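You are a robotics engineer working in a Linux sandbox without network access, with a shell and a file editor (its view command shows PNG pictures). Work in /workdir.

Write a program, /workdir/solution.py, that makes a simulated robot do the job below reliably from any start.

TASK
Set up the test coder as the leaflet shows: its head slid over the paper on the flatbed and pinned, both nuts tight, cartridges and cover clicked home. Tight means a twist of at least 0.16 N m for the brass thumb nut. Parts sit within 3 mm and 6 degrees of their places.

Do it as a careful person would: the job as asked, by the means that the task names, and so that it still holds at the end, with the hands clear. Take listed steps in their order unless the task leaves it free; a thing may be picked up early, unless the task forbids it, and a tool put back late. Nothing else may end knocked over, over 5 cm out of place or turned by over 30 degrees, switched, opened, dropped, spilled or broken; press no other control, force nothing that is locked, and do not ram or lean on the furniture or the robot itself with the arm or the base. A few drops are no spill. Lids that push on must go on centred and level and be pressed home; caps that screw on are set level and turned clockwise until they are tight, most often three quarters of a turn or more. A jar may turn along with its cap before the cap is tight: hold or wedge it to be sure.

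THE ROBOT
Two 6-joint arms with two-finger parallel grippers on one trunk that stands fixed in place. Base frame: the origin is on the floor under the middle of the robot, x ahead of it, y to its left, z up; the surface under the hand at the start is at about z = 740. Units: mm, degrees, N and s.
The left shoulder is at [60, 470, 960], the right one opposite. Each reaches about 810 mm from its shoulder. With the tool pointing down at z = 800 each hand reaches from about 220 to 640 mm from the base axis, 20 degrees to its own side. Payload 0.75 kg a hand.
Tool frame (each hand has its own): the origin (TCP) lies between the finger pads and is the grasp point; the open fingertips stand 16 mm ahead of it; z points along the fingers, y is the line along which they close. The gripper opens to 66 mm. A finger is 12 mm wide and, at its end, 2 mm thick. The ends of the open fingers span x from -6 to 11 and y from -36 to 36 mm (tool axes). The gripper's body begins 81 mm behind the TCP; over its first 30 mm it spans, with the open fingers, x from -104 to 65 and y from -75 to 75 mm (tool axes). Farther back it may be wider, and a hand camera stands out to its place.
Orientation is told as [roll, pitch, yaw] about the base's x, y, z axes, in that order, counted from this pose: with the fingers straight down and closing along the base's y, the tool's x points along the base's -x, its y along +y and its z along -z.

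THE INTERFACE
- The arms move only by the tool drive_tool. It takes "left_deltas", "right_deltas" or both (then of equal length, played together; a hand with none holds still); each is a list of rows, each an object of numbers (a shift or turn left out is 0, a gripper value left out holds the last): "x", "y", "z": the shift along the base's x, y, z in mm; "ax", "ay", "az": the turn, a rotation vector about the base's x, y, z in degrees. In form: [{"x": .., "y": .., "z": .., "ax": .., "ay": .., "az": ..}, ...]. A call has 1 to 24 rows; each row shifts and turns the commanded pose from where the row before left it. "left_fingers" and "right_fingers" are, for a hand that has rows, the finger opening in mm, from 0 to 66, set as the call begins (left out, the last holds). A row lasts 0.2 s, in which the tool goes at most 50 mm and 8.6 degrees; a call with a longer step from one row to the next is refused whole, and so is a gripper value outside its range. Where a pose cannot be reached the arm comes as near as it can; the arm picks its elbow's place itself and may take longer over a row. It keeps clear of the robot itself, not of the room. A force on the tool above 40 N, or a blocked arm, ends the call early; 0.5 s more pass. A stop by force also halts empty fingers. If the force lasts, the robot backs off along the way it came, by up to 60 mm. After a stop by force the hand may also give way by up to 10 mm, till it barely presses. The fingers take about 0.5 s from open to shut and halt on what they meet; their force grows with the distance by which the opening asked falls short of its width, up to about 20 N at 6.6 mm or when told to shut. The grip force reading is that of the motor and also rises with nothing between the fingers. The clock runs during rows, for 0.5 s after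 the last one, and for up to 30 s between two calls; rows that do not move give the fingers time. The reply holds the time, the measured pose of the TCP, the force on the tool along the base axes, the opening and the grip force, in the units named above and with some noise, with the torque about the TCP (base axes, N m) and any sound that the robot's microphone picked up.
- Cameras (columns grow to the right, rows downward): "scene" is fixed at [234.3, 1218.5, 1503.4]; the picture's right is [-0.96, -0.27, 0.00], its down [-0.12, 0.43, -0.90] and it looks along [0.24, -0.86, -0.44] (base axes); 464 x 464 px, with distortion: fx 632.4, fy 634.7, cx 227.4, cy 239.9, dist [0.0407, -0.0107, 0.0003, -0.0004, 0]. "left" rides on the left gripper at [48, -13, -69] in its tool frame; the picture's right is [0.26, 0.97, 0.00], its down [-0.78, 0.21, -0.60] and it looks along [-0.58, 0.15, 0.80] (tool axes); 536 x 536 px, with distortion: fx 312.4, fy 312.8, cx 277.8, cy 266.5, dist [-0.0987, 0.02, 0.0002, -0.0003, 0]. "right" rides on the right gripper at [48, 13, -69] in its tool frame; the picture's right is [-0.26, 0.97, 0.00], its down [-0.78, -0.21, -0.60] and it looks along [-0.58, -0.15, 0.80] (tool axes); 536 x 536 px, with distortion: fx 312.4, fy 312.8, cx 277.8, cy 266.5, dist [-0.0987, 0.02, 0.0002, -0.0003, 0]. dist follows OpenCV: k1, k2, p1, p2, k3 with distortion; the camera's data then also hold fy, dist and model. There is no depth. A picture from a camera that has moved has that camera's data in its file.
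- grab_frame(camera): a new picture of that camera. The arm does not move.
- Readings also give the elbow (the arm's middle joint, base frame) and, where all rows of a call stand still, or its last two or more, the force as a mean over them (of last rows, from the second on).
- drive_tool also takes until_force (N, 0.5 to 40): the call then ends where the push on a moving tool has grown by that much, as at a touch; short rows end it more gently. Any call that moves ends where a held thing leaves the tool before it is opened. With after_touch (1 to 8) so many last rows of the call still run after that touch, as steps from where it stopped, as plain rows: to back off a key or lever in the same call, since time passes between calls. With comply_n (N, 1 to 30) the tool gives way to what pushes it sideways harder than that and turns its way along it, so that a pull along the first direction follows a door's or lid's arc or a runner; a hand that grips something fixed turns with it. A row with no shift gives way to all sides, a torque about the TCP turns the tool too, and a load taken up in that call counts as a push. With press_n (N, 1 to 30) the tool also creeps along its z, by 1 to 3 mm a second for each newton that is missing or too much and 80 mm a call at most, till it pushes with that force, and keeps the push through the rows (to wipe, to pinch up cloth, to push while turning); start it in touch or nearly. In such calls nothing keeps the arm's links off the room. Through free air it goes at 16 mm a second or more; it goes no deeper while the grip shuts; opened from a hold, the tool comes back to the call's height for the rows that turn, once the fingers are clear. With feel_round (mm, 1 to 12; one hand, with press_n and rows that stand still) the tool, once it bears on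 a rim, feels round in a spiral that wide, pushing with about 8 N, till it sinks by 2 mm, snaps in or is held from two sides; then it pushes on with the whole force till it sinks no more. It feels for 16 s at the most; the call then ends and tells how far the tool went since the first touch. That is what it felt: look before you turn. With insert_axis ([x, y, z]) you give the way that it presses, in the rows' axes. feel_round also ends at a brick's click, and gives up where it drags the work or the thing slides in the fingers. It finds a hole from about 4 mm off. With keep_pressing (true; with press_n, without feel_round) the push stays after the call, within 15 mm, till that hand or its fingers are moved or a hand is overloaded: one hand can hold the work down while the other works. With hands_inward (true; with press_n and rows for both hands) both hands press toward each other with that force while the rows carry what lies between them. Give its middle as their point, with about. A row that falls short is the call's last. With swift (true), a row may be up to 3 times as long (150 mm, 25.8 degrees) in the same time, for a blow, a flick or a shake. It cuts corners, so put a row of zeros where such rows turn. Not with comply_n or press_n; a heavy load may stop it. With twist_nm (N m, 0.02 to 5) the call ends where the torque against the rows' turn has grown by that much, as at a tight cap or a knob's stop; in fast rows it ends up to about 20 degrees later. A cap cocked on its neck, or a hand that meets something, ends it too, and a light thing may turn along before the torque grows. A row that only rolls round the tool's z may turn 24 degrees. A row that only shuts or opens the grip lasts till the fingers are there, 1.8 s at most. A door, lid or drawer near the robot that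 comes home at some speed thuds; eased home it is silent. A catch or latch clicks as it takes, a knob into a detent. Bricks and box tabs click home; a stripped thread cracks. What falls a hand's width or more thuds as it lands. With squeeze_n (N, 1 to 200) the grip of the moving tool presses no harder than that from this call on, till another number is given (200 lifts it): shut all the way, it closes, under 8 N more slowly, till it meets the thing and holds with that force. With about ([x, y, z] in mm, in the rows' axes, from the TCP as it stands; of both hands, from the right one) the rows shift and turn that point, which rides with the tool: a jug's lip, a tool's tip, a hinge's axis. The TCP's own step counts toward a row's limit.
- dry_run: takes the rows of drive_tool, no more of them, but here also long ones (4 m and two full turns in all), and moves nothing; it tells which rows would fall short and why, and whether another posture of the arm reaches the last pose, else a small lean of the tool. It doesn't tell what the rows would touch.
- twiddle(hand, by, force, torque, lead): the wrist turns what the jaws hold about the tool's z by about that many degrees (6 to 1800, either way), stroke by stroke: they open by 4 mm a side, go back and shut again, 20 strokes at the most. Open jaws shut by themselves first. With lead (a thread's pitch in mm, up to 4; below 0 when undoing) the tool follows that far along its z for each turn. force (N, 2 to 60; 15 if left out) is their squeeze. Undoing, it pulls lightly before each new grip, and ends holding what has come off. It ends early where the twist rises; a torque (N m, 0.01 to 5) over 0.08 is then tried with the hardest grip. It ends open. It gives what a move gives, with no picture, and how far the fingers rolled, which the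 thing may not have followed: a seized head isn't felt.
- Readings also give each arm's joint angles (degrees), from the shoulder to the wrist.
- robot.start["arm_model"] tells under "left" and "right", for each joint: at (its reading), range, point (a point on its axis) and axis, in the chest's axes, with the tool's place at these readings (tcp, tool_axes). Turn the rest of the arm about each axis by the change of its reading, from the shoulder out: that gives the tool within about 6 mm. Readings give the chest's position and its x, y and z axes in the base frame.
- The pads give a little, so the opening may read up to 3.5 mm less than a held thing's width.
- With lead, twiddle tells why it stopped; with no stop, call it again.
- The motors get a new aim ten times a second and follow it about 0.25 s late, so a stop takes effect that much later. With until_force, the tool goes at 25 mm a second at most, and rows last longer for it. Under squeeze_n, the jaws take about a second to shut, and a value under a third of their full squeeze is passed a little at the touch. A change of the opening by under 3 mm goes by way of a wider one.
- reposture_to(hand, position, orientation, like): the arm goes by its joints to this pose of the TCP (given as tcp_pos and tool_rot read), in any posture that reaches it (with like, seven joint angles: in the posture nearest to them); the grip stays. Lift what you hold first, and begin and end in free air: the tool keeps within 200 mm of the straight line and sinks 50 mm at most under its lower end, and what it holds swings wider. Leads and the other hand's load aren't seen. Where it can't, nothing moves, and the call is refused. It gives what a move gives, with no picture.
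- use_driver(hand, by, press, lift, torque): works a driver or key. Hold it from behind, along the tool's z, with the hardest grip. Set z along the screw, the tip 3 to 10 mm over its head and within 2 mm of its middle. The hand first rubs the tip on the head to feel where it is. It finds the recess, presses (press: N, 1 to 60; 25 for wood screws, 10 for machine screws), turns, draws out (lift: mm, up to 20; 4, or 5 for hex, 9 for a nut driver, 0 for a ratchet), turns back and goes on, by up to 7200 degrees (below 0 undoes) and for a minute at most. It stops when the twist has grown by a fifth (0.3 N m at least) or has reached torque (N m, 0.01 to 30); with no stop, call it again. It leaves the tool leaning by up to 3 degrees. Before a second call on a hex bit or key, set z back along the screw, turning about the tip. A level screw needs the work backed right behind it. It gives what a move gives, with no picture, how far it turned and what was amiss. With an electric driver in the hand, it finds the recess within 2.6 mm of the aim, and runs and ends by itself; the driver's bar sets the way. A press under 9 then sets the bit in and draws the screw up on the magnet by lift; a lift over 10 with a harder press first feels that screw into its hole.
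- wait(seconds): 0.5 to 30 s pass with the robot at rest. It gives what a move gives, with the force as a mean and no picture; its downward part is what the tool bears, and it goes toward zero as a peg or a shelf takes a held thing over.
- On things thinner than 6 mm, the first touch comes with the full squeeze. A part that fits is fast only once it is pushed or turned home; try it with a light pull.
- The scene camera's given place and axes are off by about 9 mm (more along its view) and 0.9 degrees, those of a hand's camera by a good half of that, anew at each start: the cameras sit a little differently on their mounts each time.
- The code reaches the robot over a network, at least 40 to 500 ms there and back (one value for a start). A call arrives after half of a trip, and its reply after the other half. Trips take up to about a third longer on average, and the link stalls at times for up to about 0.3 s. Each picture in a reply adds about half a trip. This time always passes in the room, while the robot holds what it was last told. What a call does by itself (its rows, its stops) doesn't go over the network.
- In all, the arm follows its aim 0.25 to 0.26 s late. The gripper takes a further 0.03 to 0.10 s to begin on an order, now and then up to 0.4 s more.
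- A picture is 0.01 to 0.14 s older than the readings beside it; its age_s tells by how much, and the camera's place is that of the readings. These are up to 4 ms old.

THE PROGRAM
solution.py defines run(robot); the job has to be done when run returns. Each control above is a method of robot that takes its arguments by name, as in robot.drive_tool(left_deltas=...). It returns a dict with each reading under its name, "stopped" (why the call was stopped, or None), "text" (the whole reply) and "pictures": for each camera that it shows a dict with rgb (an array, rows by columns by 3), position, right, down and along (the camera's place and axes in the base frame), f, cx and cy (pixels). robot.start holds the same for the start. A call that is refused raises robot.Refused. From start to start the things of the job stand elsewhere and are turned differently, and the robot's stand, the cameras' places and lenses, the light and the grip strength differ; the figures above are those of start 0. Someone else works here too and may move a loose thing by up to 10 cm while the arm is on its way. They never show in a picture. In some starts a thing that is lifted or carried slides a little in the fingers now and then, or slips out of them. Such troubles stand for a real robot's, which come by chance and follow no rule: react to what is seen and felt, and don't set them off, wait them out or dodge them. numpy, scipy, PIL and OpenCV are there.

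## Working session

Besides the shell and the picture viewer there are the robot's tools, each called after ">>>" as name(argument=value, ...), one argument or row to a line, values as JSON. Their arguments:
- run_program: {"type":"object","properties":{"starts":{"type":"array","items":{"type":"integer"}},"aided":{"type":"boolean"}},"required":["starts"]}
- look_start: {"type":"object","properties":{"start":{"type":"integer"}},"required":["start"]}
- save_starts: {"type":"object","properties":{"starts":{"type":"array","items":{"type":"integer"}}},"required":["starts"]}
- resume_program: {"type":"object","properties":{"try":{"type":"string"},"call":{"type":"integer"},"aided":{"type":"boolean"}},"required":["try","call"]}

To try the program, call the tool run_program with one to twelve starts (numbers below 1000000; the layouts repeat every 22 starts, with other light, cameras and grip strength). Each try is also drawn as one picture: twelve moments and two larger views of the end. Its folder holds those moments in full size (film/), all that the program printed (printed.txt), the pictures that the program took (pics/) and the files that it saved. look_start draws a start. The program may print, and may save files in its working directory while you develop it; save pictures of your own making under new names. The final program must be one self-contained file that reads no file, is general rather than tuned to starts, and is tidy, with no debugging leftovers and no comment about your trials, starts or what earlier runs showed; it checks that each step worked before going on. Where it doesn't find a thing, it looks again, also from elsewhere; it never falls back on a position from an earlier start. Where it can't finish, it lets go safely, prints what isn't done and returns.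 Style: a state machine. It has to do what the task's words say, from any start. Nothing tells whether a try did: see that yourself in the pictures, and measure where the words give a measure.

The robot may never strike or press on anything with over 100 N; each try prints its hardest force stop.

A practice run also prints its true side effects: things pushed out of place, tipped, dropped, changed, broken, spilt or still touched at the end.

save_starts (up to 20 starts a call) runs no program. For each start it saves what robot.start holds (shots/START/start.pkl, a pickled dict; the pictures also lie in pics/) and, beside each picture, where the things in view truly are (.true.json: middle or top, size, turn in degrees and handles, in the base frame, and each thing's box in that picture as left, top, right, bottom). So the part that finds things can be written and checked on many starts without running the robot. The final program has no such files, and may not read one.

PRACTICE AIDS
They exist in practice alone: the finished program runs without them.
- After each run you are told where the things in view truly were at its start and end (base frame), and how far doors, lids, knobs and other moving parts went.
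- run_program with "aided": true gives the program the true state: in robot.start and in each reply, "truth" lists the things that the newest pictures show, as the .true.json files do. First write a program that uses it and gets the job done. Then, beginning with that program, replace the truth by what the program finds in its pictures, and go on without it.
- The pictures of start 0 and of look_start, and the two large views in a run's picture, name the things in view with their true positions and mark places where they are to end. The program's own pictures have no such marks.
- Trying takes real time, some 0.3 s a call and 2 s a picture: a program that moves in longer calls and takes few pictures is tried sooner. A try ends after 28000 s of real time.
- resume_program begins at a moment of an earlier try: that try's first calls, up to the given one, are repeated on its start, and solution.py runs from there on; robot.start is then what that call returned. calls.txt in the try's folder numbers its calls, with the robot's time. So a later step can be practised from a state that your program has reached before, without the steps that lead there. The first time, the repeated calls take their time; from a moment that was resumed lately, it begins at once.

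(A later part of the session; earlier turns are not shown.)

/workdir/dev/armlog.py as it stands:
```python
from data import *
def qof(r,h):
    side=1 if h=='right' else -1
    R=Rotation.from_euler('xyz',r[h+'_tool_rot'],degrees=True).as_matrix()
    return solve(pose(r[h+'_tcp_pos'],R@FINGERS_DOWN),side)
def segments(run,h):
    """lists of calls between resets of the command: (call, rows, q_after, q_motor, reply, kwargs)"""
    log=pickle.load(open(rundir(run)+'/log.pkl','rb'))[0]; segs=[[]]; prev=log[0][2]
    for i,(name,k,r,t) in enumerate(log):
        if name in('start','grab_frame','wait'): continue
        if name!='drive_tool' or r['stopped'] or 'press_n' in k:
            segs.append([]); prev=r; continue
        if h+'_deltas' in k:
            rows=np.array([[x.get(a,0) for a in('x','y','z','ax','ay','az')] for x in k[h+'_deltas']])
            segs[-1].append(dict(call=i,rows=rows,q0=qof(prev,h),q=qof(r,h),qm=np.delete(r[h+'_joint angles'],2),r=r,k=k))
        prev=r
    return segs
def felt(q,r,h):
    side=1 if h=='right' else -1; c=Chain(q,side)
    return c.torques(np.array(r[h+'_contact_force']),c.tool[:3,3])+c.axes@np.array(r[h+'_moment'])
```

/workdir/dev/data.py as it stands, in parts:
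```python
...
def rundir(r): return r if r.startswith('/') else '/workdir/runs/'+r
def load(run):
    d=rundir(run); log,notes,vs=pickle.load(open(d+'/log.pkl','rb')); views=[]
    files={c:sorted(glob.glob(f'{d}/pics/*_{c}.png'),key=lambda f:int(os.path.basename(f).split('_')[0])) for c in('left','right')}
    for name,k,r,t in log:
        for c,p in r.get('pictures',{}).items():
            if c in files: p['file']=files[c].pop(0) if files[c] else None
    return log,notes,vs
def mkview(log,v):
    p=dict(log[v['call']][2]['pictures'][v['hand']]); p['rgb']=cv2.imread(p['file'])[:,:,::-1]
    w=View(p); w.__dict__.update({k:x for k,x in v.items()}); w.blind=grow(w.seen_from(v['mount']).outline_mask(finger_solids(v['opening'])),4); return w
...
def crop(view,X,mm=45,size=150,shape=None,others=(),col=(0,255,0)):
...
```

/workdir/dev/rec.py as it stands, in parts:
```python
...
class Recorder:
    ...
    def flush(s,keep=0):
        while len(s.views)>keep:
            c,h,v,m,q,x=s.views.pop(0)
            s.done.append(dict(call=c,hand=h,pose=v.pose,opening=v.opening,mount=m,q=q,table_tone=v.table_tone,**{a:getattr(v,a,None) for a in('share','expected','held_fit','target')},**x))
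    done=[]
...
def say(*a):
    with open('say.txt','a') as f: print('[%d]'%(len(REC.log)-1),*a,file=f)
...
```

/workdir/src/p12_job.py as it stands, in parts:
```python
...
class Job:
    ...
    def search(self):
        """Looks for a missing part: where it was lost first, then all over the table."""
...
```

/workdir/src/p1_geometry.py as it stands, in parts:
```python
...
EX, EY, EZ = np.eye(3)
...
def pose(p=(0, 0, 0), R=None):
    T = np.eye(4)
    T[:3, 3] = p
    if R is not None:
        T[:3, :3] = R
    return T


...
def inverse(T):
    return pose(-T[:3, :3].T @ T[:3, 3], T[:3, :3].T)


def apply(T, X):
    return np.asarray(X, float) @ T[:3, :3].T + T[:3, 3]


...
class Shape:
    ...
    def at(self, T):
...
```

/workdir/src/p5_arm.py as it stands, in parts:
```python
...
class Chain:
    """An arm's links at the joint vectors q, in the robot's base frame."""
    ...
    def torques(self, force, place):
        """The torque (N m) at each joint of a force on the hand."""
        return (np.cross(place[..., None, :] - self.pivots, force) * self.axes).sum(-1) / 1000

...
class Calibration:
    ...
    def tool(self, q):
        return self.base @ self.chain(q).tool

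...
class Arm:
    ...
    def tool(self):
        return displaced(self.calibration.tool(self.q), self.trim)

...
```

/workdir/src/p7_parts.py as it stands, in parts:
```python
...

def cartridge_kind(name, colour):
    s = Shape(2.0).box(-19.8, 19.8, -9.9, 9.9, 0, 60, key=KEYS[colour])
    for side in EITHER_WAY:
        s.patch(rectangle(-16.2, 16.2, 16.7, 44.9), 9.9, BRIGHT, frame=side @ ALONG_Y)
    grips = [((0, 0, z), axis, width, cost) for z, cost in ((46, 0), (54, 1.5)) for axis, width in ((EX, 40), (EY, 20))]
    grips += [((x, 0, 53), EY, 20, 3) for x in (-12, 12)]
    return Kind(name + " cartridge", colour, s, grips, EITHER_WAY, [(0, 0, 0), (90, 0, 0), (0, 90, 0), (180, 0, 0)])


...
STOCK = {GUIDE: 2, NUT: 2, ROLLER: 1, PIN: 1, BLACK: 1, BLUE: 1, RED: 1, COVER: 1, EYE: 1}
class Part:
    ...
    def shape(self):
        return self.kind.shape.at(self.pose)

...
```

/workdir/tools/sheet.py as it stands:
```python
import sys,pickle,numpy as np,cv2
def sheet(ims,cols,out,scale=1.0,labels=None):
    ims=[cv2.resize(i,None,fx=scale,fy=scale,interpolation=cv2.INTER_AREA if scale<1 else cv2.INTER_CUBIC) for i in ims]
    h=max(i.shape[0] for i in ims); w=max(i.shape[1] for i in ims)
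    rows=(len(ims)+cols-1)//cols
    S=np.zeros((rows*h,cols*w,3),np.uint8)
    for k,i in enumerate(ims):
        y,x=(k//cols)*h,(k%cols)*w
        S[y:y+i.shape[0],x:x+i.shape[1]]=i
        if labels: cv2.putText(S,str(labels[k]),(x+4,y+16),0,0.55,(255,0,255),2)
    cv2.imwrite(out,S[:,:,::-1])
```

```bash
cd /workdir && for s in 1 8 9; do echo == $s; grep -E "TRY|FIT|PRESS|TROUBLE|CRASH" runs/017_start$s/say.txt | sed 's/  */ /g; s/ cartridge//; s/photo //; s/TRY //; s/\[ /[/g; s/ \]/]/g; s/^\[[0-9]*\] //' | cut -c1-170 | awk '/^FIT/{n++} n<=4' | sed 's/way \[[^]]*\] //; s/miss //; s/slid/|/; s/pushed \[[^ ]* [^ ]* /|/; s/seen/|/; s/tilt \[/t[/' ; done | head -150
```

```text
== 1
FIT black cost 0.6 lean 0 q [40.7 47.4 60.6 -1.3 69.6 40.5]
black plain [1. 0.8 4.3] | [0.8 -0.6 -3.8] 2 |-8.4] 2 | [1. -1. -8.1] t[-0.8 -1.2 -0.3]
black spiral [-0.3 -1. 2.6] | [-0.4 1.8 -1.6] -1 |-1.8] 2 | [-1. 2.1 -1.9] t[1.1 1.8 -0.5]
black tilt4 [0.7 -1.3 3.6] | [-0. 1.3 -3.6] -1 |-7.7] 2 | [-2.9 -0.9 -6.5] t[-4. -0.3 0.6]
black tilt2 [-1.7 1.8 2.] | [1.8 -1.2 -0.4] 6 |-0.5] 7 | [-1.1 -3.2 0.6] t[-0.8 3.1 0.9]
black plain [0.8 -0.2 5.1] | [1.3 -0.6 3.] 8 |3.1] 5 | [-2.4 -0.8 4.2] t[-0.2 5.2 -1.2]
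black spiral [1.5 -1.5 6.1] | [-2.2 -3. -0.7] 9 |-0.7] 8 | [0.1 -3.7 -1.] t[0.4 -2.4 -0.5]
black tilt4 [0.3 -1.7 5.2] | [2.5 -3.5 4.3] 11 |4.3] 6 | [-4. -4.1 5.7] t[4. 7.1 -0.1]
black tilt2 [0.3 -1. 5.4] | [3.8 -1.8 4.8] 12 |4.9] 8 | [5.4 -1.1 6.2] t[3.6 -3.4 -1.1]
black plain [3.4 0.7 7.6] | [3.6 -3.6 7.4] 16 |7.4] 11 | [2.7 -5. 8.] t[-0.6 -0.9 -0.8]
black spiral [-1.7 -5.8 8.7] | [3.3 -6. 7.] 23 |6.9] 17 | [3.3 -5.8 6.9] t[2.2 -2.1 -2.3]
black tilt4 [4.3 -0.6 7.7] | [2.8 -1.1 6.9] 24 |7.] 18 | [3.8 -0.3 7.4] t[-2.6 -3.8 0.1]
black tilt2 [0.3 -1.5 7.5] | [0.2 -2.3 6.7] 26 |6.5] 20 | [-5.1 -4. 7.1] t[2.1 3.6 -0.6]
black tilt4 [-3. -4.6 5.9] | [3.2 -6. 4.4] 27 |4.1] 22 | [3.1 -6.7 4.5] t[5. -4.4 -2.]
black tilt4 [5.1 0.2 7.3] | [4.5 0.5 6.6] 28 |6.8] 24 | [3.8 0.6 7.3] t[-2.9 -2.1 -0.3]
black tilt4 [6.4 4.1 7.3] | [3.6 -1.2 5.7] 33 |4.3] 26 | [-3.4 -3.6 4.6] t[-3.9 1.4 0.2]
black tilt4 [0.2 -1.8 5.1] | [-0.9 -4.3 3.9] 26 |3.6] 28 | [-3.9 -3.9 5.3] t[-2.2 3.1 -2.4]
black tilt4 [-7.7 -5. 2.2] | [-7.1 -5.8 0.7] 27 |-0.2] 23 | [-8.5 -6.8 -0.2] t[6.3 -4.8 -2.3]
TROUBLE not in
TROUBLE the black is not where it was
FIT black cost 0.5 lean 1 q [40.9 47. 61.3 -0.9 69.6 -138.8]
black plain [0.2 -0.1 5.] | [-0.2 1.1 -3.3] 0 |-5.5] 2 | [-0.4 -0.1 -5.8] t[0.5 0.9 0.2]
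black spiral [-0.5 -0.6 3.6] | [0. -0.2 -1.4] 1 |-3.6] 0 | [0.1 0.1 -3.6] t[-0.1 0. -0.1]
black tilt4 [0.4 -0.3 2.3] | [0.3 0.4 -6.8] 0 |-11.] 2 | [-3.1 0.5 -12.] t[3.6 5.2 0.5]
black tilt2 [-0. 0.4 3.] | [0.6 0.5 -4.9] 2 |-9.8] 0 | [-2.1 0.7 -10.3] t[-0.5 2.9 0.2]
black plain [0.2 0. 3.3] | [0. 0.5 -3.8] 1 |-6.6] 2 | [-0.7 0.1 -6.9] t[0.5 0.7 0.4]
black spiral [0.5 -0.5 6.2] | [-0.4 1.2 -6.7] 0 |-11.6] 2 | [-2.4 0.7 -12.1] t[0.8 2.1 -0.1]
black tilt4 [0.4 0. 4.9] | [-0.4 0.7 -4.7] 1 |-8.9] 2 | [-0.8 0.7 -9.] t[3.1 -1.2 0.3]
black tilt2 [1.5 -1.6 5.1] | [0.4 1.2 -3.4] 0 |-7.9] 2 | [-1.1 0.5 -8.] t[-1.3 0.8 0.2]
black plain [-2. 1. 0.4] | [1.7 -0.6 -1.1] 3 |-4.5] 0 | [-0.2 0.1 -4.9] t[0.1 0.5 0.2]
black spiral [0.8 -1.2 6.] | [-0.5 1. -5.1] 0 |-8.2] 2 | [-1.3 0. -8.6] t[0.2 1.5 0.1]
black tilt4 [1.2 -1.4 4.2] | [-0.3 1.1 -4.2] 1 |-7.] 2 | [-1.4 0.5 -7.2] t[-2.2 3.6 0.1]
black tilt2 [0.7 -0.1 3.2] | [-0.5 -1.9 -1.] 9 |-1.] 7 | [0.8 -2.2 -0.7] t[-1.4 -0.2 0.1]
black tilt4 [-0.9 0.7 1.7] | [0.2 0.4 -1.] 1 |-3.2] -1 | [0.5 0.8 -3.3] t[3.2 -3.6 -0.]
PRESS 4 [1.6 -3.3 6.3] [-1.9 -0.1 8.] None
PRESS 8 [1.3 -3.7 1.8] [-5.3 4.6 5.5] snap
FIT blue cost 0.7 lean 1 q [42.3 50.2 55.2 -0.4 71.6 132.3]
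blue plain [-0.6 1. 3.4] | [1.6 -0.4 -1.] 3 |-1.1] 6 | [2. -1.9 -0.8] t[-0.3 0.4 -0.2]
blue spiral [1.1 0.3 6.8] | [-0.1 -0.9 -3.5] 1 |-8.4] 1 | [-0.8 2.1 -7.3] t[2.7 0.3 0.1]
blue tilt4 [1.9 -1.5 6.1] | [-0.3 2.2 -4.1] 2 |-9.5] 2 | [-0.5 1.9 -8.9] t[-0.5 -1.6 -0.]
blue tilt2 [1.1 -1.6 4.1] | [-0.6 1.2 -6.] -1 |-10.5] 2 | [-0.7 3.5 -9.4] t[6.2 -0.5 0.]
blue plain [1.4 0.3 3.] | [0.3 -0.3 -3.3] -1 |-7.6] 1 | [-0.1 1.7 -6.5] t[3.1 0.9 0.1]
blue spiral [-0.2 0.4 1.4] | [-0.3 0.7 -5.8] -2 |-8.9] 2 | [-0.8 2.5 -8.1] t[3.3 0.8 0.2]
blue tilt4 [-0.1 0.9 3.2] | [-0.1 1.5 -2.7] -1 |-5.7] 2 | [-0.4 0.8 -5.5] t[-2.7 -1.9 -0.2]
blue tilt2 [0.4 -1. 5.1] | [2.6 0.4 -1.1] 9 |-1.1] 6 | [2.3 -0. -0.6] t[1.7 -0.9 0.3]
blue plain [-0.6 0.6 -2.2] | [-0.3 1.1 -5.2] 0 |-11.9] 0 | [-0.7 3.5 -10.8] t[4.3 1.1 0.3]
blue spiral [-0.4 -1.2 1.5] | [-0.5 1. -3.2] 1 |-7.5] 0 | [-0.8 1.8 -6.9] t[1.4 0.5 0.1]
blue tilt4 [-0.6 0.2 2.6] | [0.2 0.4 -6.9] 1 |-12.5] 3 | [-0.4 0.9 -12.1] t[4.3 3.5 0.2]
blue tilt2 [-0.5 -0.1 1.9] | [-1.1 2.1 -0.4] 2 |-2.3] 0 | [-0.4 0.3 -2.4] t[-2.3 -1.5 -0.1]
blue tilt4 [0.3 -1. 4.7] | [0.7 -0.1 -6.2] 2 |-10.9] 0 | [-0.6 1.1 -10.4] t[3.9 3.2 -0.1]
PRESS 4 [0.5 -4.7 3.5] [-8. 6.6 7.1] None
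PRESS 8 [0.4 -5. 1.2] [-5.8 4.2 8.1] snap
FIT eye cost 0.2 lean 0 q [37.9 42.3 70.3 -1.2 64.9 128.3]
eye plain [0. -0.4 3.6] | [0.8 0.2 -0.2] 4 |-0.2] 7 | [1. 0.2 -0.6] t[-0. 0. -0.]
eye spiral [0.6 -1.2 3.6] | [-0.3 0.3 -0.2] 6 |-0.4] 12 | [-0.2 -0.7 -0.] t[0.1 -0.3 0.2]
eye tilt4 [-0.8 -1.2 2.2] | [-1.4 -2.6 0.3] 10 |0.4] 7 | [-1.6 0.2 -2.1] t[-3.1 2.3 0.3]
eye tilt2 [1. -0.8 4.8] | [-1.5 1.7 -0.2] 4 |-0.3] 7 | [-1. 1.4 -0.8] t[-1.5 -0.7 -0.1]
eye plain [0.4 0.3 2.5] | [0.3 -1.8 -0.5] 5 |-0.2] 6 | [1.2 -1.2 -1.] t[-0.3 0.3 0.5]
eye spiral [-0.6 -0. 4.5] | [0. 0.6 -0.2] 6 |-0.3] 9 | [0.6 1.7 -1.3] t[-0.3 -0.3 0.7]
eye tilt4 [-0.9 0.7 1.4] | [-0.4 1.4 0.] 4 |-0.] 4 | [1.6 0. -1.2] t[-3.7 -2.5 0.2]
eye tilt2 [1.4 0. 3.6] | [0.6 -0.2 -0.1] 6 |-0.1] 7 | [0.7 -1.4 -0.1] t[1.7 1.7 -0.]
eye plain [0.4 0.1 3.] | [0.5 -0.6 -0.3] 4 |-0.6] 12 | [1.2 -2.3 0.1] t[-0.6 -0.5 0.2]
eye spiral [-0.8 -0.6 3.6] | [-0.2 -0.2 -0.3] 4 |-0.2] 9 | [1.5 0.1 -0.9] t[-0.2 0.1 -0.2]
eye tilt4 [0.2 -0.1 3.9] | [-0.3 -0.9 -2.4] 2 |-5.6] 3 | [-0.8 -3. -5.] t[-2.2 2.2 -0.2]
eye tilt2 [0.6 0.5 3.6] | [1.1 -1.9 -2.2] 1 |-5.8] 2 | [-0.7 -2.6 -5.8] t[1.1 1.5 -0.6]
eye tilt4 [-1.1 -0.6 2.1] | [-0.8 1.8 -1.] 2 |-2.3] 3 | [-0.7 0.7 -2.1] t[-3.1 -2.1 0.1]
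eye tilt4 [-0. -0.8 3.9] | [-0.5 0.5 -2.5] 3 |-5.7] 2 | [-0.4 -0.1 -5.5] t[-2.9 -2.5 0.3]
PRESS 4 [1.1 -0.9 -0.4] [2.2 -2.3 11.3] None
PRESS 8 [1. -1. -0.4] [2.8 -2.2 11.2] None
PRESS 12 [1. -1.1 -0.5] [2.2 -2.1 13.8] None
== 8
FIT black cost 0.6 lean 0 q [38.9 34.8 84.3 -1. 62.1 -141.6]
black plain [-1.5 0.5 0.9] | [1.3 -1.3 -0.1] 2 |-3.5] 1 | [0.4 0.1 -3.9] t[-0. -0.8 0.6]
black spiral [0.7 0.7 0.9] | [-0.6 0.8 -3.3] -1 |-5.4] 1 | [0. 0.6 -5.6] t[0.2 0.4 0.1]
black tilt4 [-1.2 1.7 2.3] | [-0.5 0.4 -2.5] 0 |-5.7] 0 | [0.3 0.3 -5.7] t[-2.7 -3.2 0.1]
black tilt2 [-0.6 0.9 0.9] | [-0. -0.3 -2.9] 0 |-5.4] 1 | [-0.2 0.5 -5.7] t[1.5 2.1 0.1]
black plain [0.2 -1.1 3.4] | [-0.5 0.5 -3.] 2 |-7.2] 1 | [-0.4 0.7 -7.6] t[0.4 0.2 -0.2]
black spiral [-0.1 0.4 3.1] | [-0.5 0.8 -3.4] -1 |-6.8] 2 | [-0.3 0.8 -7.] t[0.7 0.2 0.1]
black tilt4 [-0.7 -0.8 2.2] | [0.4 -0.5 -4.7] 2 |-9.4] 0 | [-1.6 0.3 -9.9] t[3.2 3.9 0.2]
black tilt2 [-0.8 0.9 1.6] | [-0.2 -0.9 -1.3] 3 |-1.8] 5 | [1.3 -0.5 -2.3] t[0.9 -2.1 -0.2]
black plain [0. 0.9 2.8] | [-0. -0.7 -2.3] 2 |-5.8] 2 | [-0.2 0.2 -6.3] t[-0. 0.7 -0.]
black spiral [-0.5 -0.1 2.5] | [-0.4 0.4 -3.7] 0 |-7.8] 2 | [-0.5 0.7 -8.1] t[0.5 0.4 0.]
black tilt4 [0.8 0.1 3.2] | [-0.6 0.7 -2.5] -2 |-4.1] 2 | [0.6 -0.6 -4.5] t[-3.4 -2.9 0.2]
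black tilt2 [0.4 -0.5 3.8] | [-0.1 -0.3 -2.7] 2 |-4.2] 3 | [-0. -0.3 -4.9] t[1.6 2.3 0.1]
black tilt4 [-0. 0.2 2.4] | [-0.5 -0.3 -2.3] 2 |-4.8] 1 | [0.3 1. -5.3] t[3.5 -3. -0.1]
PRESS 4 [0.5 -3.3 1.3] [-5.5 3.7 6.9] snap
FIT blue cost 1.5 lean 1 q [41.4 38. 78.7 -2.1 64.6 -48.2]
blue plain [-0.8 -3.1 4.7] | [-0.8 -0.5 -0.4] 7 |-0.5] 8 | [-0.6 1.2 -0.5] t[1.8 -0.1 -0.3]
blue spiral [0.7 0.4 2.2] | [0.3 -0.2 -0.4] 7 |-0.5] 9 | [0.3 1.4 -0.9] t[2.2 0. -0.]
blue tilt4 [-0.1 -0.3 3.3] | [-1.7 -3. -3.] 1 |-5.9] 2 | [-0.6 -3.4 -6.] t[-3.3 2.3 -0.6]
blue tilt2 [0.1 -0.8 2.6] | [0.8 0.4 -0.1] 10 |-0.1] 9 | [0.9 1.6 -0.7] t[3.5 -1.2 0.]
blue plain [0.1 0.2 3.6] | [-1. -2.1 -0.9] 4 |-4.7] 2 | [-0.8 -1.6 -5.6] t[1.6 -0.3 0.2]
blue spiral [0.1 -0.6 4.3] | [-0.3 -0.6 -2.4] 2 |-4.9] 0 | [-0.1 -0.1 -5.] t[-0. 0.2 -0.1]
blue tilt4 [-0.7 -0.4 3.6] | [0.3 -0.8 -4.8] 2 |-9.2] 1 | [-0. 0.1 -9.7] t[3.4 3. -0.]
blue tilt2 [0.7 0.8 2.5] | [0.2 -0. -3.3] 2 |-6.4] 2 | [-0.7 -1.2 -6.3] t[-3.1 1.9 -0.2]
blue plain [1.5 -0.4 3.8] | [-0.6 -0.1 -1.5] 0 |-3.6] 2 | [-0.4 -0.1 -3.4] t[-0.2 0.4 -0.2]
blue spiral [0. -0.3 2.7] | [-0.2 -0.1 -4.1] 2 |-6.5] 2 | [0.4 -0.8 -6.3] t[-1. 0.3 0.1]
blue tilt4 [-0.1 0.3 3.7] | [2.8 0.4 -0.2] 7 |-5.4] 0 | [-0.2 0.2 -6.1] t[2.8 -1.6 0.]
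blue tilt2 [1.2 -0.8 4.7] | [-0.4 -0.8 -2.4] -1 |-6.] 2 | [-0.2 -0.2 -6.2] t[-0.9 -1.5 0.]
blue tilt4 [0.7 -0.7 5.] | [-0.1 -0.1 -1.7] 0 |-4.5] 3 | [-0.5 -1.4 -4.7] t[-4.3 -2.2 -0.]
PRESS 4 [0.4 -4.7 2.8] [-3.9 4.1 8.8] snap
FIT eye cost 0.3 lean 0 q [36. 31.7 90.2 -1.6 58.8 -53.9]
eye plain [-0. 0.1 2.7] | [-0. 0.5 0.3] 8 |0.3] 9 | [-0.1 0.2 1.4] t[-0.6 0.2 -0.1]
eye spiral [0.1 -0.9 4.2] | [-0.7 -2. -1.9] 2 |-4.4] 2 | [0.3 -2.2 -3.6] t[-0.2 0.2 -0.6]
eye tilt4 [-0.3 -0.3 3.1] | [-0.4 -1.4 -1.9] 2 |-5.5] 2 | [-0.2 -1. -4.9] t[-2.9 2.2 -0.3]
eye tilt2 [0.6 -0.6 4.] | [2.7 0.3 0.2] 8 |0.2] 7 | [2.4 0.5 0.8] t[1.2 -1.6 -0.]
eye plain [0. 0.4 2.4] | [-0.3 -0.9 -2.] 3 |-5.6] 1 | [-0.3 -1. -4.3] t[-0.9 0.5 -0.2]
eye spiral [-0.4 -0.2 2.7] | [-0.5 -0.4 -2.] 1 |-4.5] 3 | [-0.5 -0.4 -3.7] t[-0.1 0.2 -0.2]
eye tilt4 [0.8 -0.2 4.1] | [-0.7 0.8 -2.9] 0 |-6.2] 2 | [-0.5 1. -5.1] t[-3.6 -2.3 0.5]
eye tilt2 [-0.9 0.3 2.1] | [0.1 -0.4 -2.2] 3 |-5.1] 3 | [0.3 -0. -4.] t[1.5 -1.4 0.]
eye plain [-0.4 0.4 2.6] | [-0. -0.7 -1.9] 1 |-5.3] 2 | [-0.7 0.5 -4.2] t[-0.4 0.2 0.2]
eye spiral [-0.1 0.4 3.4] | [-0.7 0.7 -3.3] 0 |-6.8] 2 | [-0.8 0.4 -5.5] t[0.2 0.5 0.1]
eye tilt4 [0.2 -0.7 3.6] | [-0.4 0.3 -2.8] 0 |-6.4] 1 | [-0.4 0.7 -5.6] t[-3.5 -2. -0.2]
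eye tilt2 [-0.5 0.3 2.6] | [-0.4 -0.3 -4.7] 0 |-7.8] 2 | [-0.3 0.2 -6.8] t[1.5 -1. -0.1]
eye tilt4 [0.8 2.2 3.] | [-0.4 -0.2 -3.8] 1 |-6.6] 1 | [-0. -0. -5.7] t[2.2 -1.5 0.3]
PRESS 4 [0. -0.8 1.5] [-3.3 3.5 7.5] None
PRESS 8 [0.3 -1.1 1.5] [-5.7 3.6 9.8] None
PRESS 12 [0.4 -1.2 1.5] [-1.5 0.9 15.] None
== 9
FIT black cost 0.7 lean 0 q [28.6 24.4 102.7 0.5 50.8 -148.2]
black plain [-0.9 -1.6 3.7] | [-1.1 -0.1 -4.6] 1 |-8.2] 2 | [-1.1 -0.5 -8.7] t[0.5 1.1 -0.3]
black spiral [-0. 0.8 3.2] | [-0.3 -0.3 -3.4] 1 |-8.] 4 | [-1. -0.7 -8.5] t[-0.3 1.5 -0.8]
black tilt4 [-0.7 0.1 3.2] | [0.3 0.5 -2.3] -2 |-4.9] 2 | [-0.1 -1.1 -5.5] t[-3.6 -0.9 0.8]
black tilt2 [-1.4 0.6 1.7] | [0.2 -0.9 -2.8] 3 |-5.5] 1 | [-0.5 -0.2 -5.7] t[1.5 1.7 0.1]
black plain [0.1 1. 3.] | [-0.9 -0.1 -4.5] 0 |-7.5] 2 | [-1.1 -0.2 -7.8] t[-0.2 1.1 -0.1]
black spiral [0.1 -0.2 3.] | [-0.8 -0.4 -3.2] 0 |-6.7] 1 | [-0.7 -0.2 -7.1] t[0.6 0.6 0.1]
black tilt4 [-0.5 -0.7 2.7] | [-0.7 -0.4 -4.3] 1 |-7.8] 1 | [-1.8 -0.2 -8.2] t[3.5 4.2 -0.4]
black tilt2 [-0. 0.5 3.3] | [-1.3 -0.3 -2.3] 0 |-5.] 0 | [0. 0.1 -4.6] t[1.4 -1.1 0.7]
black plain [1. -0.6 2.3] | [-0.8 -0.1 -3.6] 1 |-6.8] 2 | [-0.8 -0.4 -7.] t[0.1 1. -0.2]
black spiral [2.1 -0.7 2.7] | [-1. 0.1 -2.1] -1 |-4.6] 2 | [-0.2 -0. -4.8] t[0.3 0.4 0.5]
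black tilt4 [-1. 0.3 3.3] | [-0.9 -0. -2.2] 1 |-4.6] 3 | [0.4 -0.4 -4.5] t[-2.7 -2.5 0.3]
black tilt2 [0.2 0.1 3.] | [0.1 -0.8 -2.9] 3 |-6.5] 2 | [-1.1 -0.3 -7.] t[2. 3.2 -0.2]
black tilt4 [-1.2 -0.3 3.4] | [-1.2 0. -2.2] 2 |-5.4] 1 | [0.1 0.2 -4.8] t[3.2 -2.4 0.9]
PRESS 4 [0.6 -0.3 1.3] [-3.9 2.3 8.6] snap
FIT blue cost 2.2 lean 1 q [30.7 26.2 99.9 0.6 51.9 123.6]
blue plain [1.5 -0.3 3.1] | [0.2 -1.7 -1.8] 4 |-1.9] 10 | [1. -1.8 -0.5] t[1.6 -0. 0.4]
blue spiral [1.7 -0.6 3.9] | [-0.6 0.8 -4.6] 1 |-9.3] 2 | [-0.6 2.2 -7.8] t[4. 0.7 0.3]
blue tilt4 [-0.1 0.7 2.1] | [-0.2 0.7 -2.5] 1 |-5.5] 1 | [-0.9 0.6 -5.2] t[-2.8 3.3 0.2]
blue tilt2 [-0.9 -0.6 2.5] | [-0.5 0.1 -3.] 1 |-6.1] 1 | [-0.8 1.3 -4.8] t[4.5 -0.4 0.1]
blue plain [0.9 -0.3 2.9] | [-0.1 -1. -2.] 1 |-4.8] 2 | [-0.4 0.6 -3.7] t[1.8 0.4 0.3]
blue spiral [0.2 1.4 2.1] | [-0.6 1. -2.9] 2 |-6.3] 2 | [-0.7 1.3 -6.1] t[0.7 0.7 0.2]
blue tilt4 [-1.4 0.4 3.1] | [0.4 -0.3 -5.6] 2 |-10.7] 2 | [0.3 0.4 -9.7] t[4.3 2.5 -0.7]
blue tilt2 [1.8 1. 3.3] | [-2.2 -0.1 -2.4] 8 |-2.4] 9 | [-0.9 0.6 -3.6] t[-1.4 2.3 0.6]
blue plain [-0.4 -0.1 3.6] | [0.2 0.4 -3.] 2 |-6.1] 2 | [-0.7 1.1 -4.9] t[2.5 0.7 0.2]
blue spiral [0. -0. 2.5] | [-1. 0.8 -3.3] 1 |-7.5] 2 | [-0.8 1.8 -6.5] t[2.9 0.7 0.1]
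blue tilt4 [2.6 -1.1 4.4] | [-0.6 0.6 -4.3] 1 |-9.8] 2 | [-0.4 3. -8.4] t[6.8 -1.7 0.4]
blue tilt2 [0.3 1. 2.3] | [-1. 0.7 -3.9] -2 |-7.8] 2 | [-0.7 1.6 -7.4] t[-0.1 -0.2 0.]
blue tilt4 [0.3 1. 2.7] | [-1. 1.2 -2.8] -1 |-5.] 2 | [-0.4 0.4 -5.] t[-2.4 -2.1 -0.1]
PRESS 4 [0. -0.3 3.1] [-0.9 1. 8.5] None
```

```bash
cd /workdir && cat dev/data.py; cat tools/t_hand.py | head -40; grep -n -E "held|TRY" runs/017_start1/say.txt | sed -n 2,22p | sed 's/  */ /g' | cut -c1-120
```

```text
import os; os.environ['OPENBLAS_NUM_THREADS']='1'
import sys,glob,pickle,re,time; sys.path[:0]=['/workdir/src','/workdir/dev','/workdir/tools']
for f in sorted(glob.glob('/workdir/src/p*.py'),key=lambda f:int(re.search(r'/p(\d+)_',f).group(1)))[-1:]: exec('from %s import *'%os.path.basename(f)[:-3])
from sheet import sheet
np.set_printoptions(precision=1,suppress=True,linewidth=200)
def rundir(r): return r if r.startswith('/') else '/workdir/runs/'+r
def load(run):
    d=rundir(run); log,notes,vs=pickle.load(open(d+'/log.pkl','rb')); views=[]
    files={c:sorted(glob.glob(f'{d}/pics/*_{c}.png'),key=lambda f:int(os.path.basename(f).split('_')[0])) for c in('left','right')}
    for name,k,r,t in log:
        for c,p in r.get('pictures',{}).items():
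            if c in files: p['file']=files[c].pop(0) if files[c] else None
    return log,notes,vs
def mkview(log,v):
    p=dict(log[v['call']][2]['pictures'][v['hand']]); p['rgb']=cv2.imread(p['file'])[:,:,::-1]
    w=View(p); w.__dict__.update({k:x for k,x in v.items()}); w.blind=grow(w.seen_from(v['mount']).outline_mask(finger_solids(v['opening'])),4); return w
def truths(log):
    T=[]
    for name,k,r,t in log:
        for x in r.get('truth') or []:
            if not any(u['name']==x['name'] and np.linalg.norm(np.subtract(u['centre'],x['centre']))<3 for u in T): T.append(x)
    return T
def survey(run):
    log,notes,vs=load(run); views=[]; lf=None
    for hand,base,mount,cams,leaf in notes:
        lf=leaf
        for v,c in zip([v for v in vs if v['hand']==hand],cams): views.append(mkview(log,{**v,'pose':c,'mount':mount}))
    T=truths(log); H=[t for t in T if t['name']=='coder head'][0]['centre']; M=np.array([H[0]-74,H[1]-147,740.])
    sc=Scene(); sc.leaflet=lf
    return views,sc,[{**t,'p':np.array(t['centre'])-M} for t in T if t['name'] not in('coder head','leaflet')],M
def show(im): return (255*(im/255.)**.75).astype(np.uint8)
def crop(view,X,mm=45,size=150,shape=None,others=(),col=(0,255,0)):
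    c=view.project(np.asarray(X,float)); r=mm*view.focal[0]/((X-view.eye)@view.pose[:3,2]); s=size/(2*r)
    A=np.array([[-s,0,size/2+s*c[0]],[0,-s,size/2+s*c[1]]]); im=cv2.warpAffine(show(view.rgb),A,(size,size),flags=cv2.INTER_CUBIC)
    if shape is not None:
        t=Trace(view,shape,others)
        if len(t.index):
            g,tr=t.search(2)
            for p,a,b in zip(t.pixels@A[:,:2].T+A[:,2],g,tr): cv2.circle(im,tuple(np.round(p*16).astype(int)),12,col if b>0 and abs(a)<1.2 else (255,0,255),-1,cv2.LINE_AA,4)
    return im
SURVEYS=sorted(glob.glob('/workdir/runs/01[01]_*'))
NAMES={'paper guide':GUIDE,'hold-down roller':ROLLER,'lock pin':PIN,'photo eye':EYE,'brass thumb nut':NUT,'print cartridge':BLUE,'head cover':COVER}
def from_truth(t,views=None):
    k=NAMES.get(t['name']); c=t['p']
    if k is None: return None
    if k is ROLLER: return Part(k,ROLLER_IN_RACK)
    if k is BLUE and views:
        X=c+(0,0,30); cols=[v.sample(v.tones,v.project(X[None])[None])[0,0] for v in views if v.shows(v.project(X))]
        if cols:
            r,g,b=np.log(np.median(cols,0)); k=RED if r-g>.25 else BLUE if b-r>.25 else BLACK
    return Part(k,on_table(c[0],c[1],t['yaw']+(-90 if k in(PIN,COVER) else 90))@k.stances[0])
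def tone(views,sc,M):
    cells=grid(np.arange(280,700,15),np.arange(-560,560,15),[741])-M; sol=sc.coder().solids+sc.solids()
    for h in('left','right'):
        S=[v.sample(v.tones,seen_points(v,cells,sol)[1][None])[0] for v in views if v.hand==h and len(seen_points(v,cells,sol)[0])]
        for v in views:
            if v.hand==h: v.table_tone=np.log(np.median(np.vstack(S),0))
import sys; sys.path.insert(0,'/workdir/dev')
from data import *
log,notes,vs=load('012_start12'); _,n,out=notes[-1]; ims=[]; V=[]
for (a,w,T),v in zip(out,vs[n:]):
    view=mkview(log,v); view.pose=T; V.append((a,w,view))
    e=unit(view.eye*(1,1,0)); u=np.cross(EZ,e); k=np.argmax(np.abs(u)); 
    us=np.arange(-130,130,.6); zs=np.arange(-230,30,.6); X=us[None,:,None]*u+zs[:,None,None]*EZ
    im=show(np.clip(view.sample(view.rgb,view.project(X))*1.6,0,255))
    for z in range(-220,30,20):
        cv2.putText(im,str(z),(0,int((z+230)/.6)+4),0,.35,(255,255,0))
        for x in range(-120,130,20): cv2.circle(im,(int((x+130)/.6),int((z+230)/.6)),1,(255,0,255) if x else (0,255,0),-1)
    cv2.putText(im,'right=%s d=%.0f'%(u[:2],np.linalg.norm(view.eye[:2])),(150,12),0,.45,(255,255,0)); ims.append(im)
if __name__=='__main__': sheet(ims,4,'/workdir/view/a.png')
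30:[42] held 0.83 80 [ 0.1 -0.4 -0. 0.6 0.2 -0.9] foot [ 0.3 -0.8 -0. ]
32:[44] held 0.85 80 [ 0. -0. 0.1 -0.2 -0.1 -0.2] foot [-0.1 0.2 0.1]
34:[49] held 0.77 77 [ 0.6 0.1 -0.5 0.7 -1.6 0.5] foot [-0.7 -0.5 -0.6]
36:[49] TRY black cartridge plain way [0.6 0.8] miss [1. 0.8 4.3] slid [ 0.8 -0.6 -3.8] 2 pushed [ 0.8 -0.1 -8.4] 2 seen
37:[52] held 0.89 80 [-0.6 -0.1 0.6 -0.4 1.5 -0.2] foot [0.6 0.3 0.6]
39:[57] held 0.89 81 [-0.5 0.3 0.2 -0.8 1.7 0.4] foot [0.9 1. 0.2]
41:[57] TRY black cartridge spiral way [-0.6 0.8] miss [-0.3 -1. 2.6] slid [-0.4 1.8 -1.6] -1 pushed [ 0.2 1.1 -1.8] 2 s
42:[60] held 0.90 80 [ 0.7 0. -0.5 -0.3 -1.4 0.1] foot [-0.4 0.3 -0.5]
44:[65] held 0.79 82 [ 1.3 -0.4 -1.3 1.4 1.8 -0.3] foot [ 2.7 -1.5 -1.3]
46:[65] TRY black cartridge tilt4 way [-0.6 0.8] miss [ 0.7 -1.3 3.6] slid [-0. 1.3 -3.6] -1 pushed [ 0.2 0.8 -7.7] 2 se
47:[68] held 0.76 83 [-0.4 0.3 0.1 -0.6 1. 0.6] foot [0.4 0.8 0.1]
49:[73] held 0.84 86 [ 1.2 -0.7 -1.2 2. 1.9 -1.2] foot [ 2.7 -2.4 -1.4]
51:[73] TRY black cartridge tilt2 way [ 0.6 -0.8] miss [-1.7 1.8 2. ] slid [ 1.8 -1.2 -0.4] 6 pushed [ 2. -1.4 -0.5] 7 s
52:[76] held 0.75 89 [ 1.3 -0.6 -0.6 1.1 2.2 -0.9] foot [ 2.9 -1.5 -1. ]
54:[81] held 0.73 88 [-0.7 0.3 -0.6 0.3 5.3 1.4] foot [ 3.3 0.4 -1.6]
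56:[81] TRY black cartridge plain way [ 0.6 -0.8] miss [ 0.8 -0.2 5.1] slid [ 1.3 -0.6 3. ] 8 pushed [ 1.5 -1. 3.1] 5 se
57:[84] held 0.69 87 [ 0. 0.1 -0.9 -0.1 4.6 0.2] foot [ 3.3 0.2 -2. ]
59:[89] held 0.76 83 [-0.8 -0. 0.5 -0.4 -2.2 -0.4] foot [-2.4 0.2 1.1]
61:[89] TRY black cartridge spiral way [-0.6 -0.8] miss [ 1.5 -1.5 6.1] slid [-2.2 -3. -0.7] 9 pushed [-1.8 -3.5 -0.7] 8
62:[92] held 0.67 85 [ 1.8 -0.8 -0.9 3.9 1.5 -0.6] foot [ 2.7 -3.7 -1.6]
64:[97] held 0.52 84 [ 1.4 -0. -1. -0.1 5.9 0.4] foot [ 5.4 0.2 -2.9]
```

```bash
cd /workdir && cat > tools/t_held.py <<'EOF'
import sys; sys.path.insert(0,'/workdir/dev')
from data import *
log,notes,vs=load(sys.argv[1]); calls=[int(a) for a in sys.argv[2:]]; ims=[]
K={k.name:k for k in STOCK}
for v in vs:
    if v['call'] in calls:
        w=mkview(log,v); tool=w.pose@inverse(v['mount'])
        if v['held']:
            k=K[v['held'][0]]; T=tool@v['held_fit']; X=apply(T,k.middle); sh=k.shape.at(T)
        else: X=apply(tool,(0,0,40)); sh=None
        im=crop(w,X,48,330,sh); cv2.putText(im,str(v['call']),(3,14),0,.5,(255,255,0)); ims.append(im)
        tr=[t for t in log[v['call']][2].get('truth') or [] if np.linalg.norm(np.array(t['centre'][2])-740-X[2])<12]
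        print(v['call'],X,[(t['name'],t['centre'],t.get('yaw')) for t in tr])
sheet(ims,4,'/workdir/view/a.png')
EOF
timeout 100 python3 tools/t_held.py 017_start1 42 44 57 65 73 81 97 113
```

```text
42 [ 32.1 168.  114.3] [('print cartridge', [481.0, 118.0, 855.0], 90.0)]
44 [ 34.4 168.7 107.5] [('print cartridge', [483.0, 119.0, 848.0], 89.0)]
57 [ 34.3 170.9  96.7] [('print cartridge', [483.0, 120.0, 838.0], 89.0)]
65 [ 31.4 170.6  92. ] [('print cartridge', [482.0, 121.0, 831.0], 90.0)]
73 [ 34.9 166.6  99.2] [('print cartridge', [488.0, 117.0, 837.0], 90.0)]
81 [ 34.7 168.6 102.6] [('print cartridge', [490.0, 119.0, 840.0], 88.0)]
97 [ 34.1 163.2 104. ] [('print cartridge', [495.0, 117.0, 840.0], 89.0)]
113 [ 36.7 164.7 106.6] [('print cartridge', [497.0, 118.0, 842.0], 89.0)]
```

View /workdir/view/a.png

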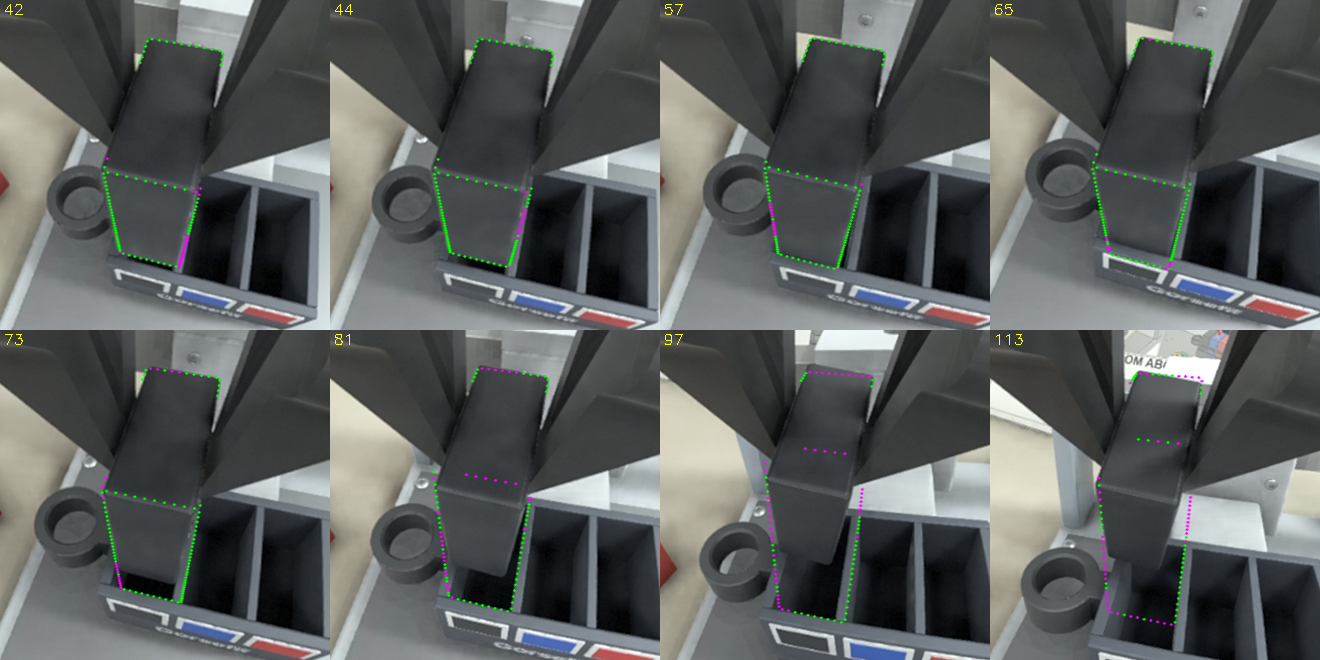

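```bash
cd /workdir && cat > tools/t_bear.py <<'EOF'
import sys,re; sys.path.insert(0,'/workdir/dev')
from armlog import *
A={'free':[],'blocked':[],'in':[],'up':[]}
for run in ('017_start1','017_start8','017_start9'):
    log=pickle.load(open(rundir(run)+'/log.pkl','rb'))[0]
    def b(i):
        r=log[i][2]; k=log[i][1]; h='left' if 'left_deltas' in k else 'right'; side=1 if h=='right' else -1
        c=Chain(qof(r,h),side); F=np.array(r[h+'_contact_force']); P=c.tool[:3,3]
        return F[2], c.torques(F,P)[1]/c.torques(EZ,P)[1], r[h+'_moment'][2]
    for l in open(rundir(run)+'/say.txt'):
        if 'TRY' in l:
            i=int(re.match(r'\[(\d+)',l).group(1))
            if run[-1]=='1' and 65<i<200: continue
            z=float(re.search(r'pushed \[([^\]]*)\]',l).group(1).split()[2])
            A['free'].append(b(i-3)); A['in' if z<-3 else 'blocked'].append(b(i-1)); A['up'].append(b(i+1))
for k,v in A.items():
    v=np.array(v); print(k,len(v),'fz',np.percentile(v[:,0],(0,5,25,50,75,95,100)),'bear',np.percentile(v[:,1],(0,5,25,50,75,95,100)),'mz sd %.3f'%v[:,2].std())
EOF
timeout 100 python3 tools/t_bear.py; for s in 9; do grep -E "TRY photo|PRESS" runs/017_start$s/say.txt | sed 's/  */ /g; s/photo //; s/TRY //; s/\[ /[/g; s/ \]/]/g; s/^\[[0-9]*\] //' | sed 's/way \[[^]]*\] //; s/miss //; s/slid/|/; s/pushed \[[^ ]* [^ ]* /|/; s/seen/|/; s/tilt \[/t[/' ; done | tail -17; grep -h sees runs/017_start*/say.txt | cut -c1-100 | head -30
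```

```text
free 121 fz [-3.4 -2.1  0.   1.   1.8  2.7  3.4] bear [-3.6 -2.6 -0.7  0.8  2.1  3.   3.7] mz sd 0.031
blocked 24 fz [ 0.3  2.4  6.   7.   9.2 11.3 11.6] bear [-1.4  0.7  4.3  6.3  8.3 11.8 12.8] mz sd 0.033
in 97 fz [-1.1  0.3  1.2  1.8  2.2  3.1  3.5] bear [-2.8 -0.9  0.5  1.5  2.   3.   3.4] mz sd 0.029
up 121 fz [-7.  -5.8 -5.3 -4.8 -4.2 -0.1  2.7] bear [-7.  -5.7 -5.2 -4.7 -4.1 -1.4  3.2] mz sd 0.028
PRESS 8 [0. -0.3 1.] [-3.8 3.5 12.8] snap
eye plain [2.3 -0.5 4.1] | [0.5 -1.3 -2.1] 2 |-5.5] 2 | [0. -0.8 -5.] t[-0.1 0.7 -0.4]
eye spiral [0.7 0.8 2.3] | [-0.9 -0.4 -3.] 2 |-5.9] 3 | [-0.8 -0.1 -5.7] t[0.1 0.6 -0.3]
eye tilt4 [-1.6 -0.5 1.6] | [-0.2 0.1 -3.5] 3 |-7.6] 1 | [-1.1 -0.3 -7.] t[-2.8 2.6 -1.]
eye tilt2 [-0.1 0.3 2.9] | [-1.2 -0.7 -2.4] 3 |-6.5] 2 | [0.3 0.1 -6.3] t[1.9 -1.3 0.2]
eye plain [0.1 -0.3 1.8] | [0.5 0.5 -1.2] 1 |-4.8] 2 | [-0.1 -0.1 -4.3] t[0.1 0.2 -0.2]
eye spiral [-0.6 0.2 2.9] | [-0.9 0.3 -2.8] 2 |-5.7] 2 | [-0.5 -0.1 -5.7] t[0.1 0.6 -0.3]
eye tilt4 [0.8 0.1 3.2] | [-0.8 0.3 -3.] -2 |-5.8] 2 | [-0.2 0. -5.7] t[-2.5 -1.7 -0.3]
eye tilt2 [-0.2 1.6 1.] | [-1.3 -0.5 -2.1] 2 |-4.1] 1 | [-0.5 -0. -4.1] t[1.4 -0.3 0.1]
eye plain [0.5 -0.3 2.9] | [-1.1 -0. -2.9] 0 |-5.5] 2 | [-0. 0.2 -5.4] t[0.4 0.4 0.1]
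eye spiral [-0.3 -0.1 4.6] | [-0.9 -0.3 -2.3] 1 |-3.8] 2 | [0.3 0.2 -3.8] t[0.5 0.4 -0.5]
eye tilt4 [1.8 0.1 3.3] | [-0.6 -0.2 -3.4] -1 |-7.1] 3 | [-0.1 0.1 -7.1] t[-2.4 -1.9 -0.4]
eye tilt2 [-0.5 -0.5 2.7] | [-1. -0.3 -2.2] 0 |-4.9] 1 | [-0.4 0.4 -4.9] t[2. -0.6 0.2]
eye tilt4 [1.4 -1.2 4.1] | [-0.9 -0.9 -2.4] 3 |-6.4] 1 | [-0.2 0. -6.1] t[3.3 -1.7 0.1]
PRESS 4 [-0.4 -1.1 0.] [-3.1 2. 5.9] None
PRESS 8 [0.1 -1.3 -0.1] [-3.7 1.3 6.7] None
PRESS 12 [0.1 -1.4 -0.1] [-0.9 0.8 13.1] None
[34]    sees black cartridge 0.86 0.89 89 [ 0.7  0.3 -0.  -0.1  0.   0.5]
[187]    sees black cartridge 0.12 0.15 145 [ 0.1  0.5 -0.  -0.   0.   1.6]
[191]    sees black cartridge 0.85 0.88 97 [ 1.9  0.6  0.2  0.1 -0.  -0.9]
[207]    sees black cartridge 0.86 0.89 88 [-0.4  0.3  0.  -0.   0.  -0.2]
[326]    sees black cartridge 0.25 0.51 67 [-1.3 -1.9  0.   0.  -0.   5.4]
[329]    sees blue cartridge 0.90 0.91 142 [ 0.7  0.5 -0.1  0.2 -0.2 -0.1]
[448]    sees blue cartridge 0.31 0.64 86 [-0.6 -3.1  0.   0.   0.   3.5]
[451]    sees photo eye 0.90 0.93 94 [-0.1 -0.2  0.  -0.   0.   0.7]
[467]    sees photo eye 0.90 0.92 105 [-1.  -0.5 -0.1  0.  -0.   0.1]
[595]    sees photo eye 0.42 0.87 101 [ 0.3 -0.9  0.   0.   0.   0.6]
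[34]    sees black cartridge 0.74 0.83 85 [0.3 0.2 0.1 0.  0.  0.1]
[153]    sees black cartridge 0.27 0.57 61 [-0.5 -2.5 -0.   0.  -0.   2.7]
[156]    sees blue cartridge 0.84 0.87 140 [-0.1  0.1 -0.1  0.2 -0.2  0. ]
[275]    sees blue cartridge 0.15 0.32 53 [ 0.2 -1.6 -0.  -0.  -0.  -2.2]
[278]    sees photo eye 0.77 0.80 77 [-0.2  0.6 -0.1 -0.  -0.  -0.2]
[294]    sees photo eye 0.89 0.92 101 [-0.3  0.  -0.1  0.  -0.  -0.6]
[415]    sees photo eye 0.35 0.73 69 [-0.2 -1.2  0.   0.   0.   0.3]
[33]    sees black cartridge 0.87 0.90 99 [-0.5  0.5 -0.1 -0.1  0.1  0.1]
[152]    sees black cartridge 0.41 0.87 44 [-0.9 -1.  -0.   0.  -0.  -0.8]
[154]    sees blue cartridge 0.80 0.82 146 [-0.3 -0.1 -0.1 -0.2 -0.1 -0.2]
[274]    sees blue cartridge 0.42 0.89 66 [-0.5  1.2  0.1  0.   0.   0.9]
[278]    sees photo eye 0.85 0.88 98 [-0.1  0.2  0.1 -0.  -0.   2.3]
[295]    sees photo eye 0.92 0.94 95 [ 0.2  0.4 -0.1  0.   0.   0.9]
[417]    sees photo eye 0.39 0.80 96 [ 0.1 -0.7  0.   0.   0.   0. ]
```

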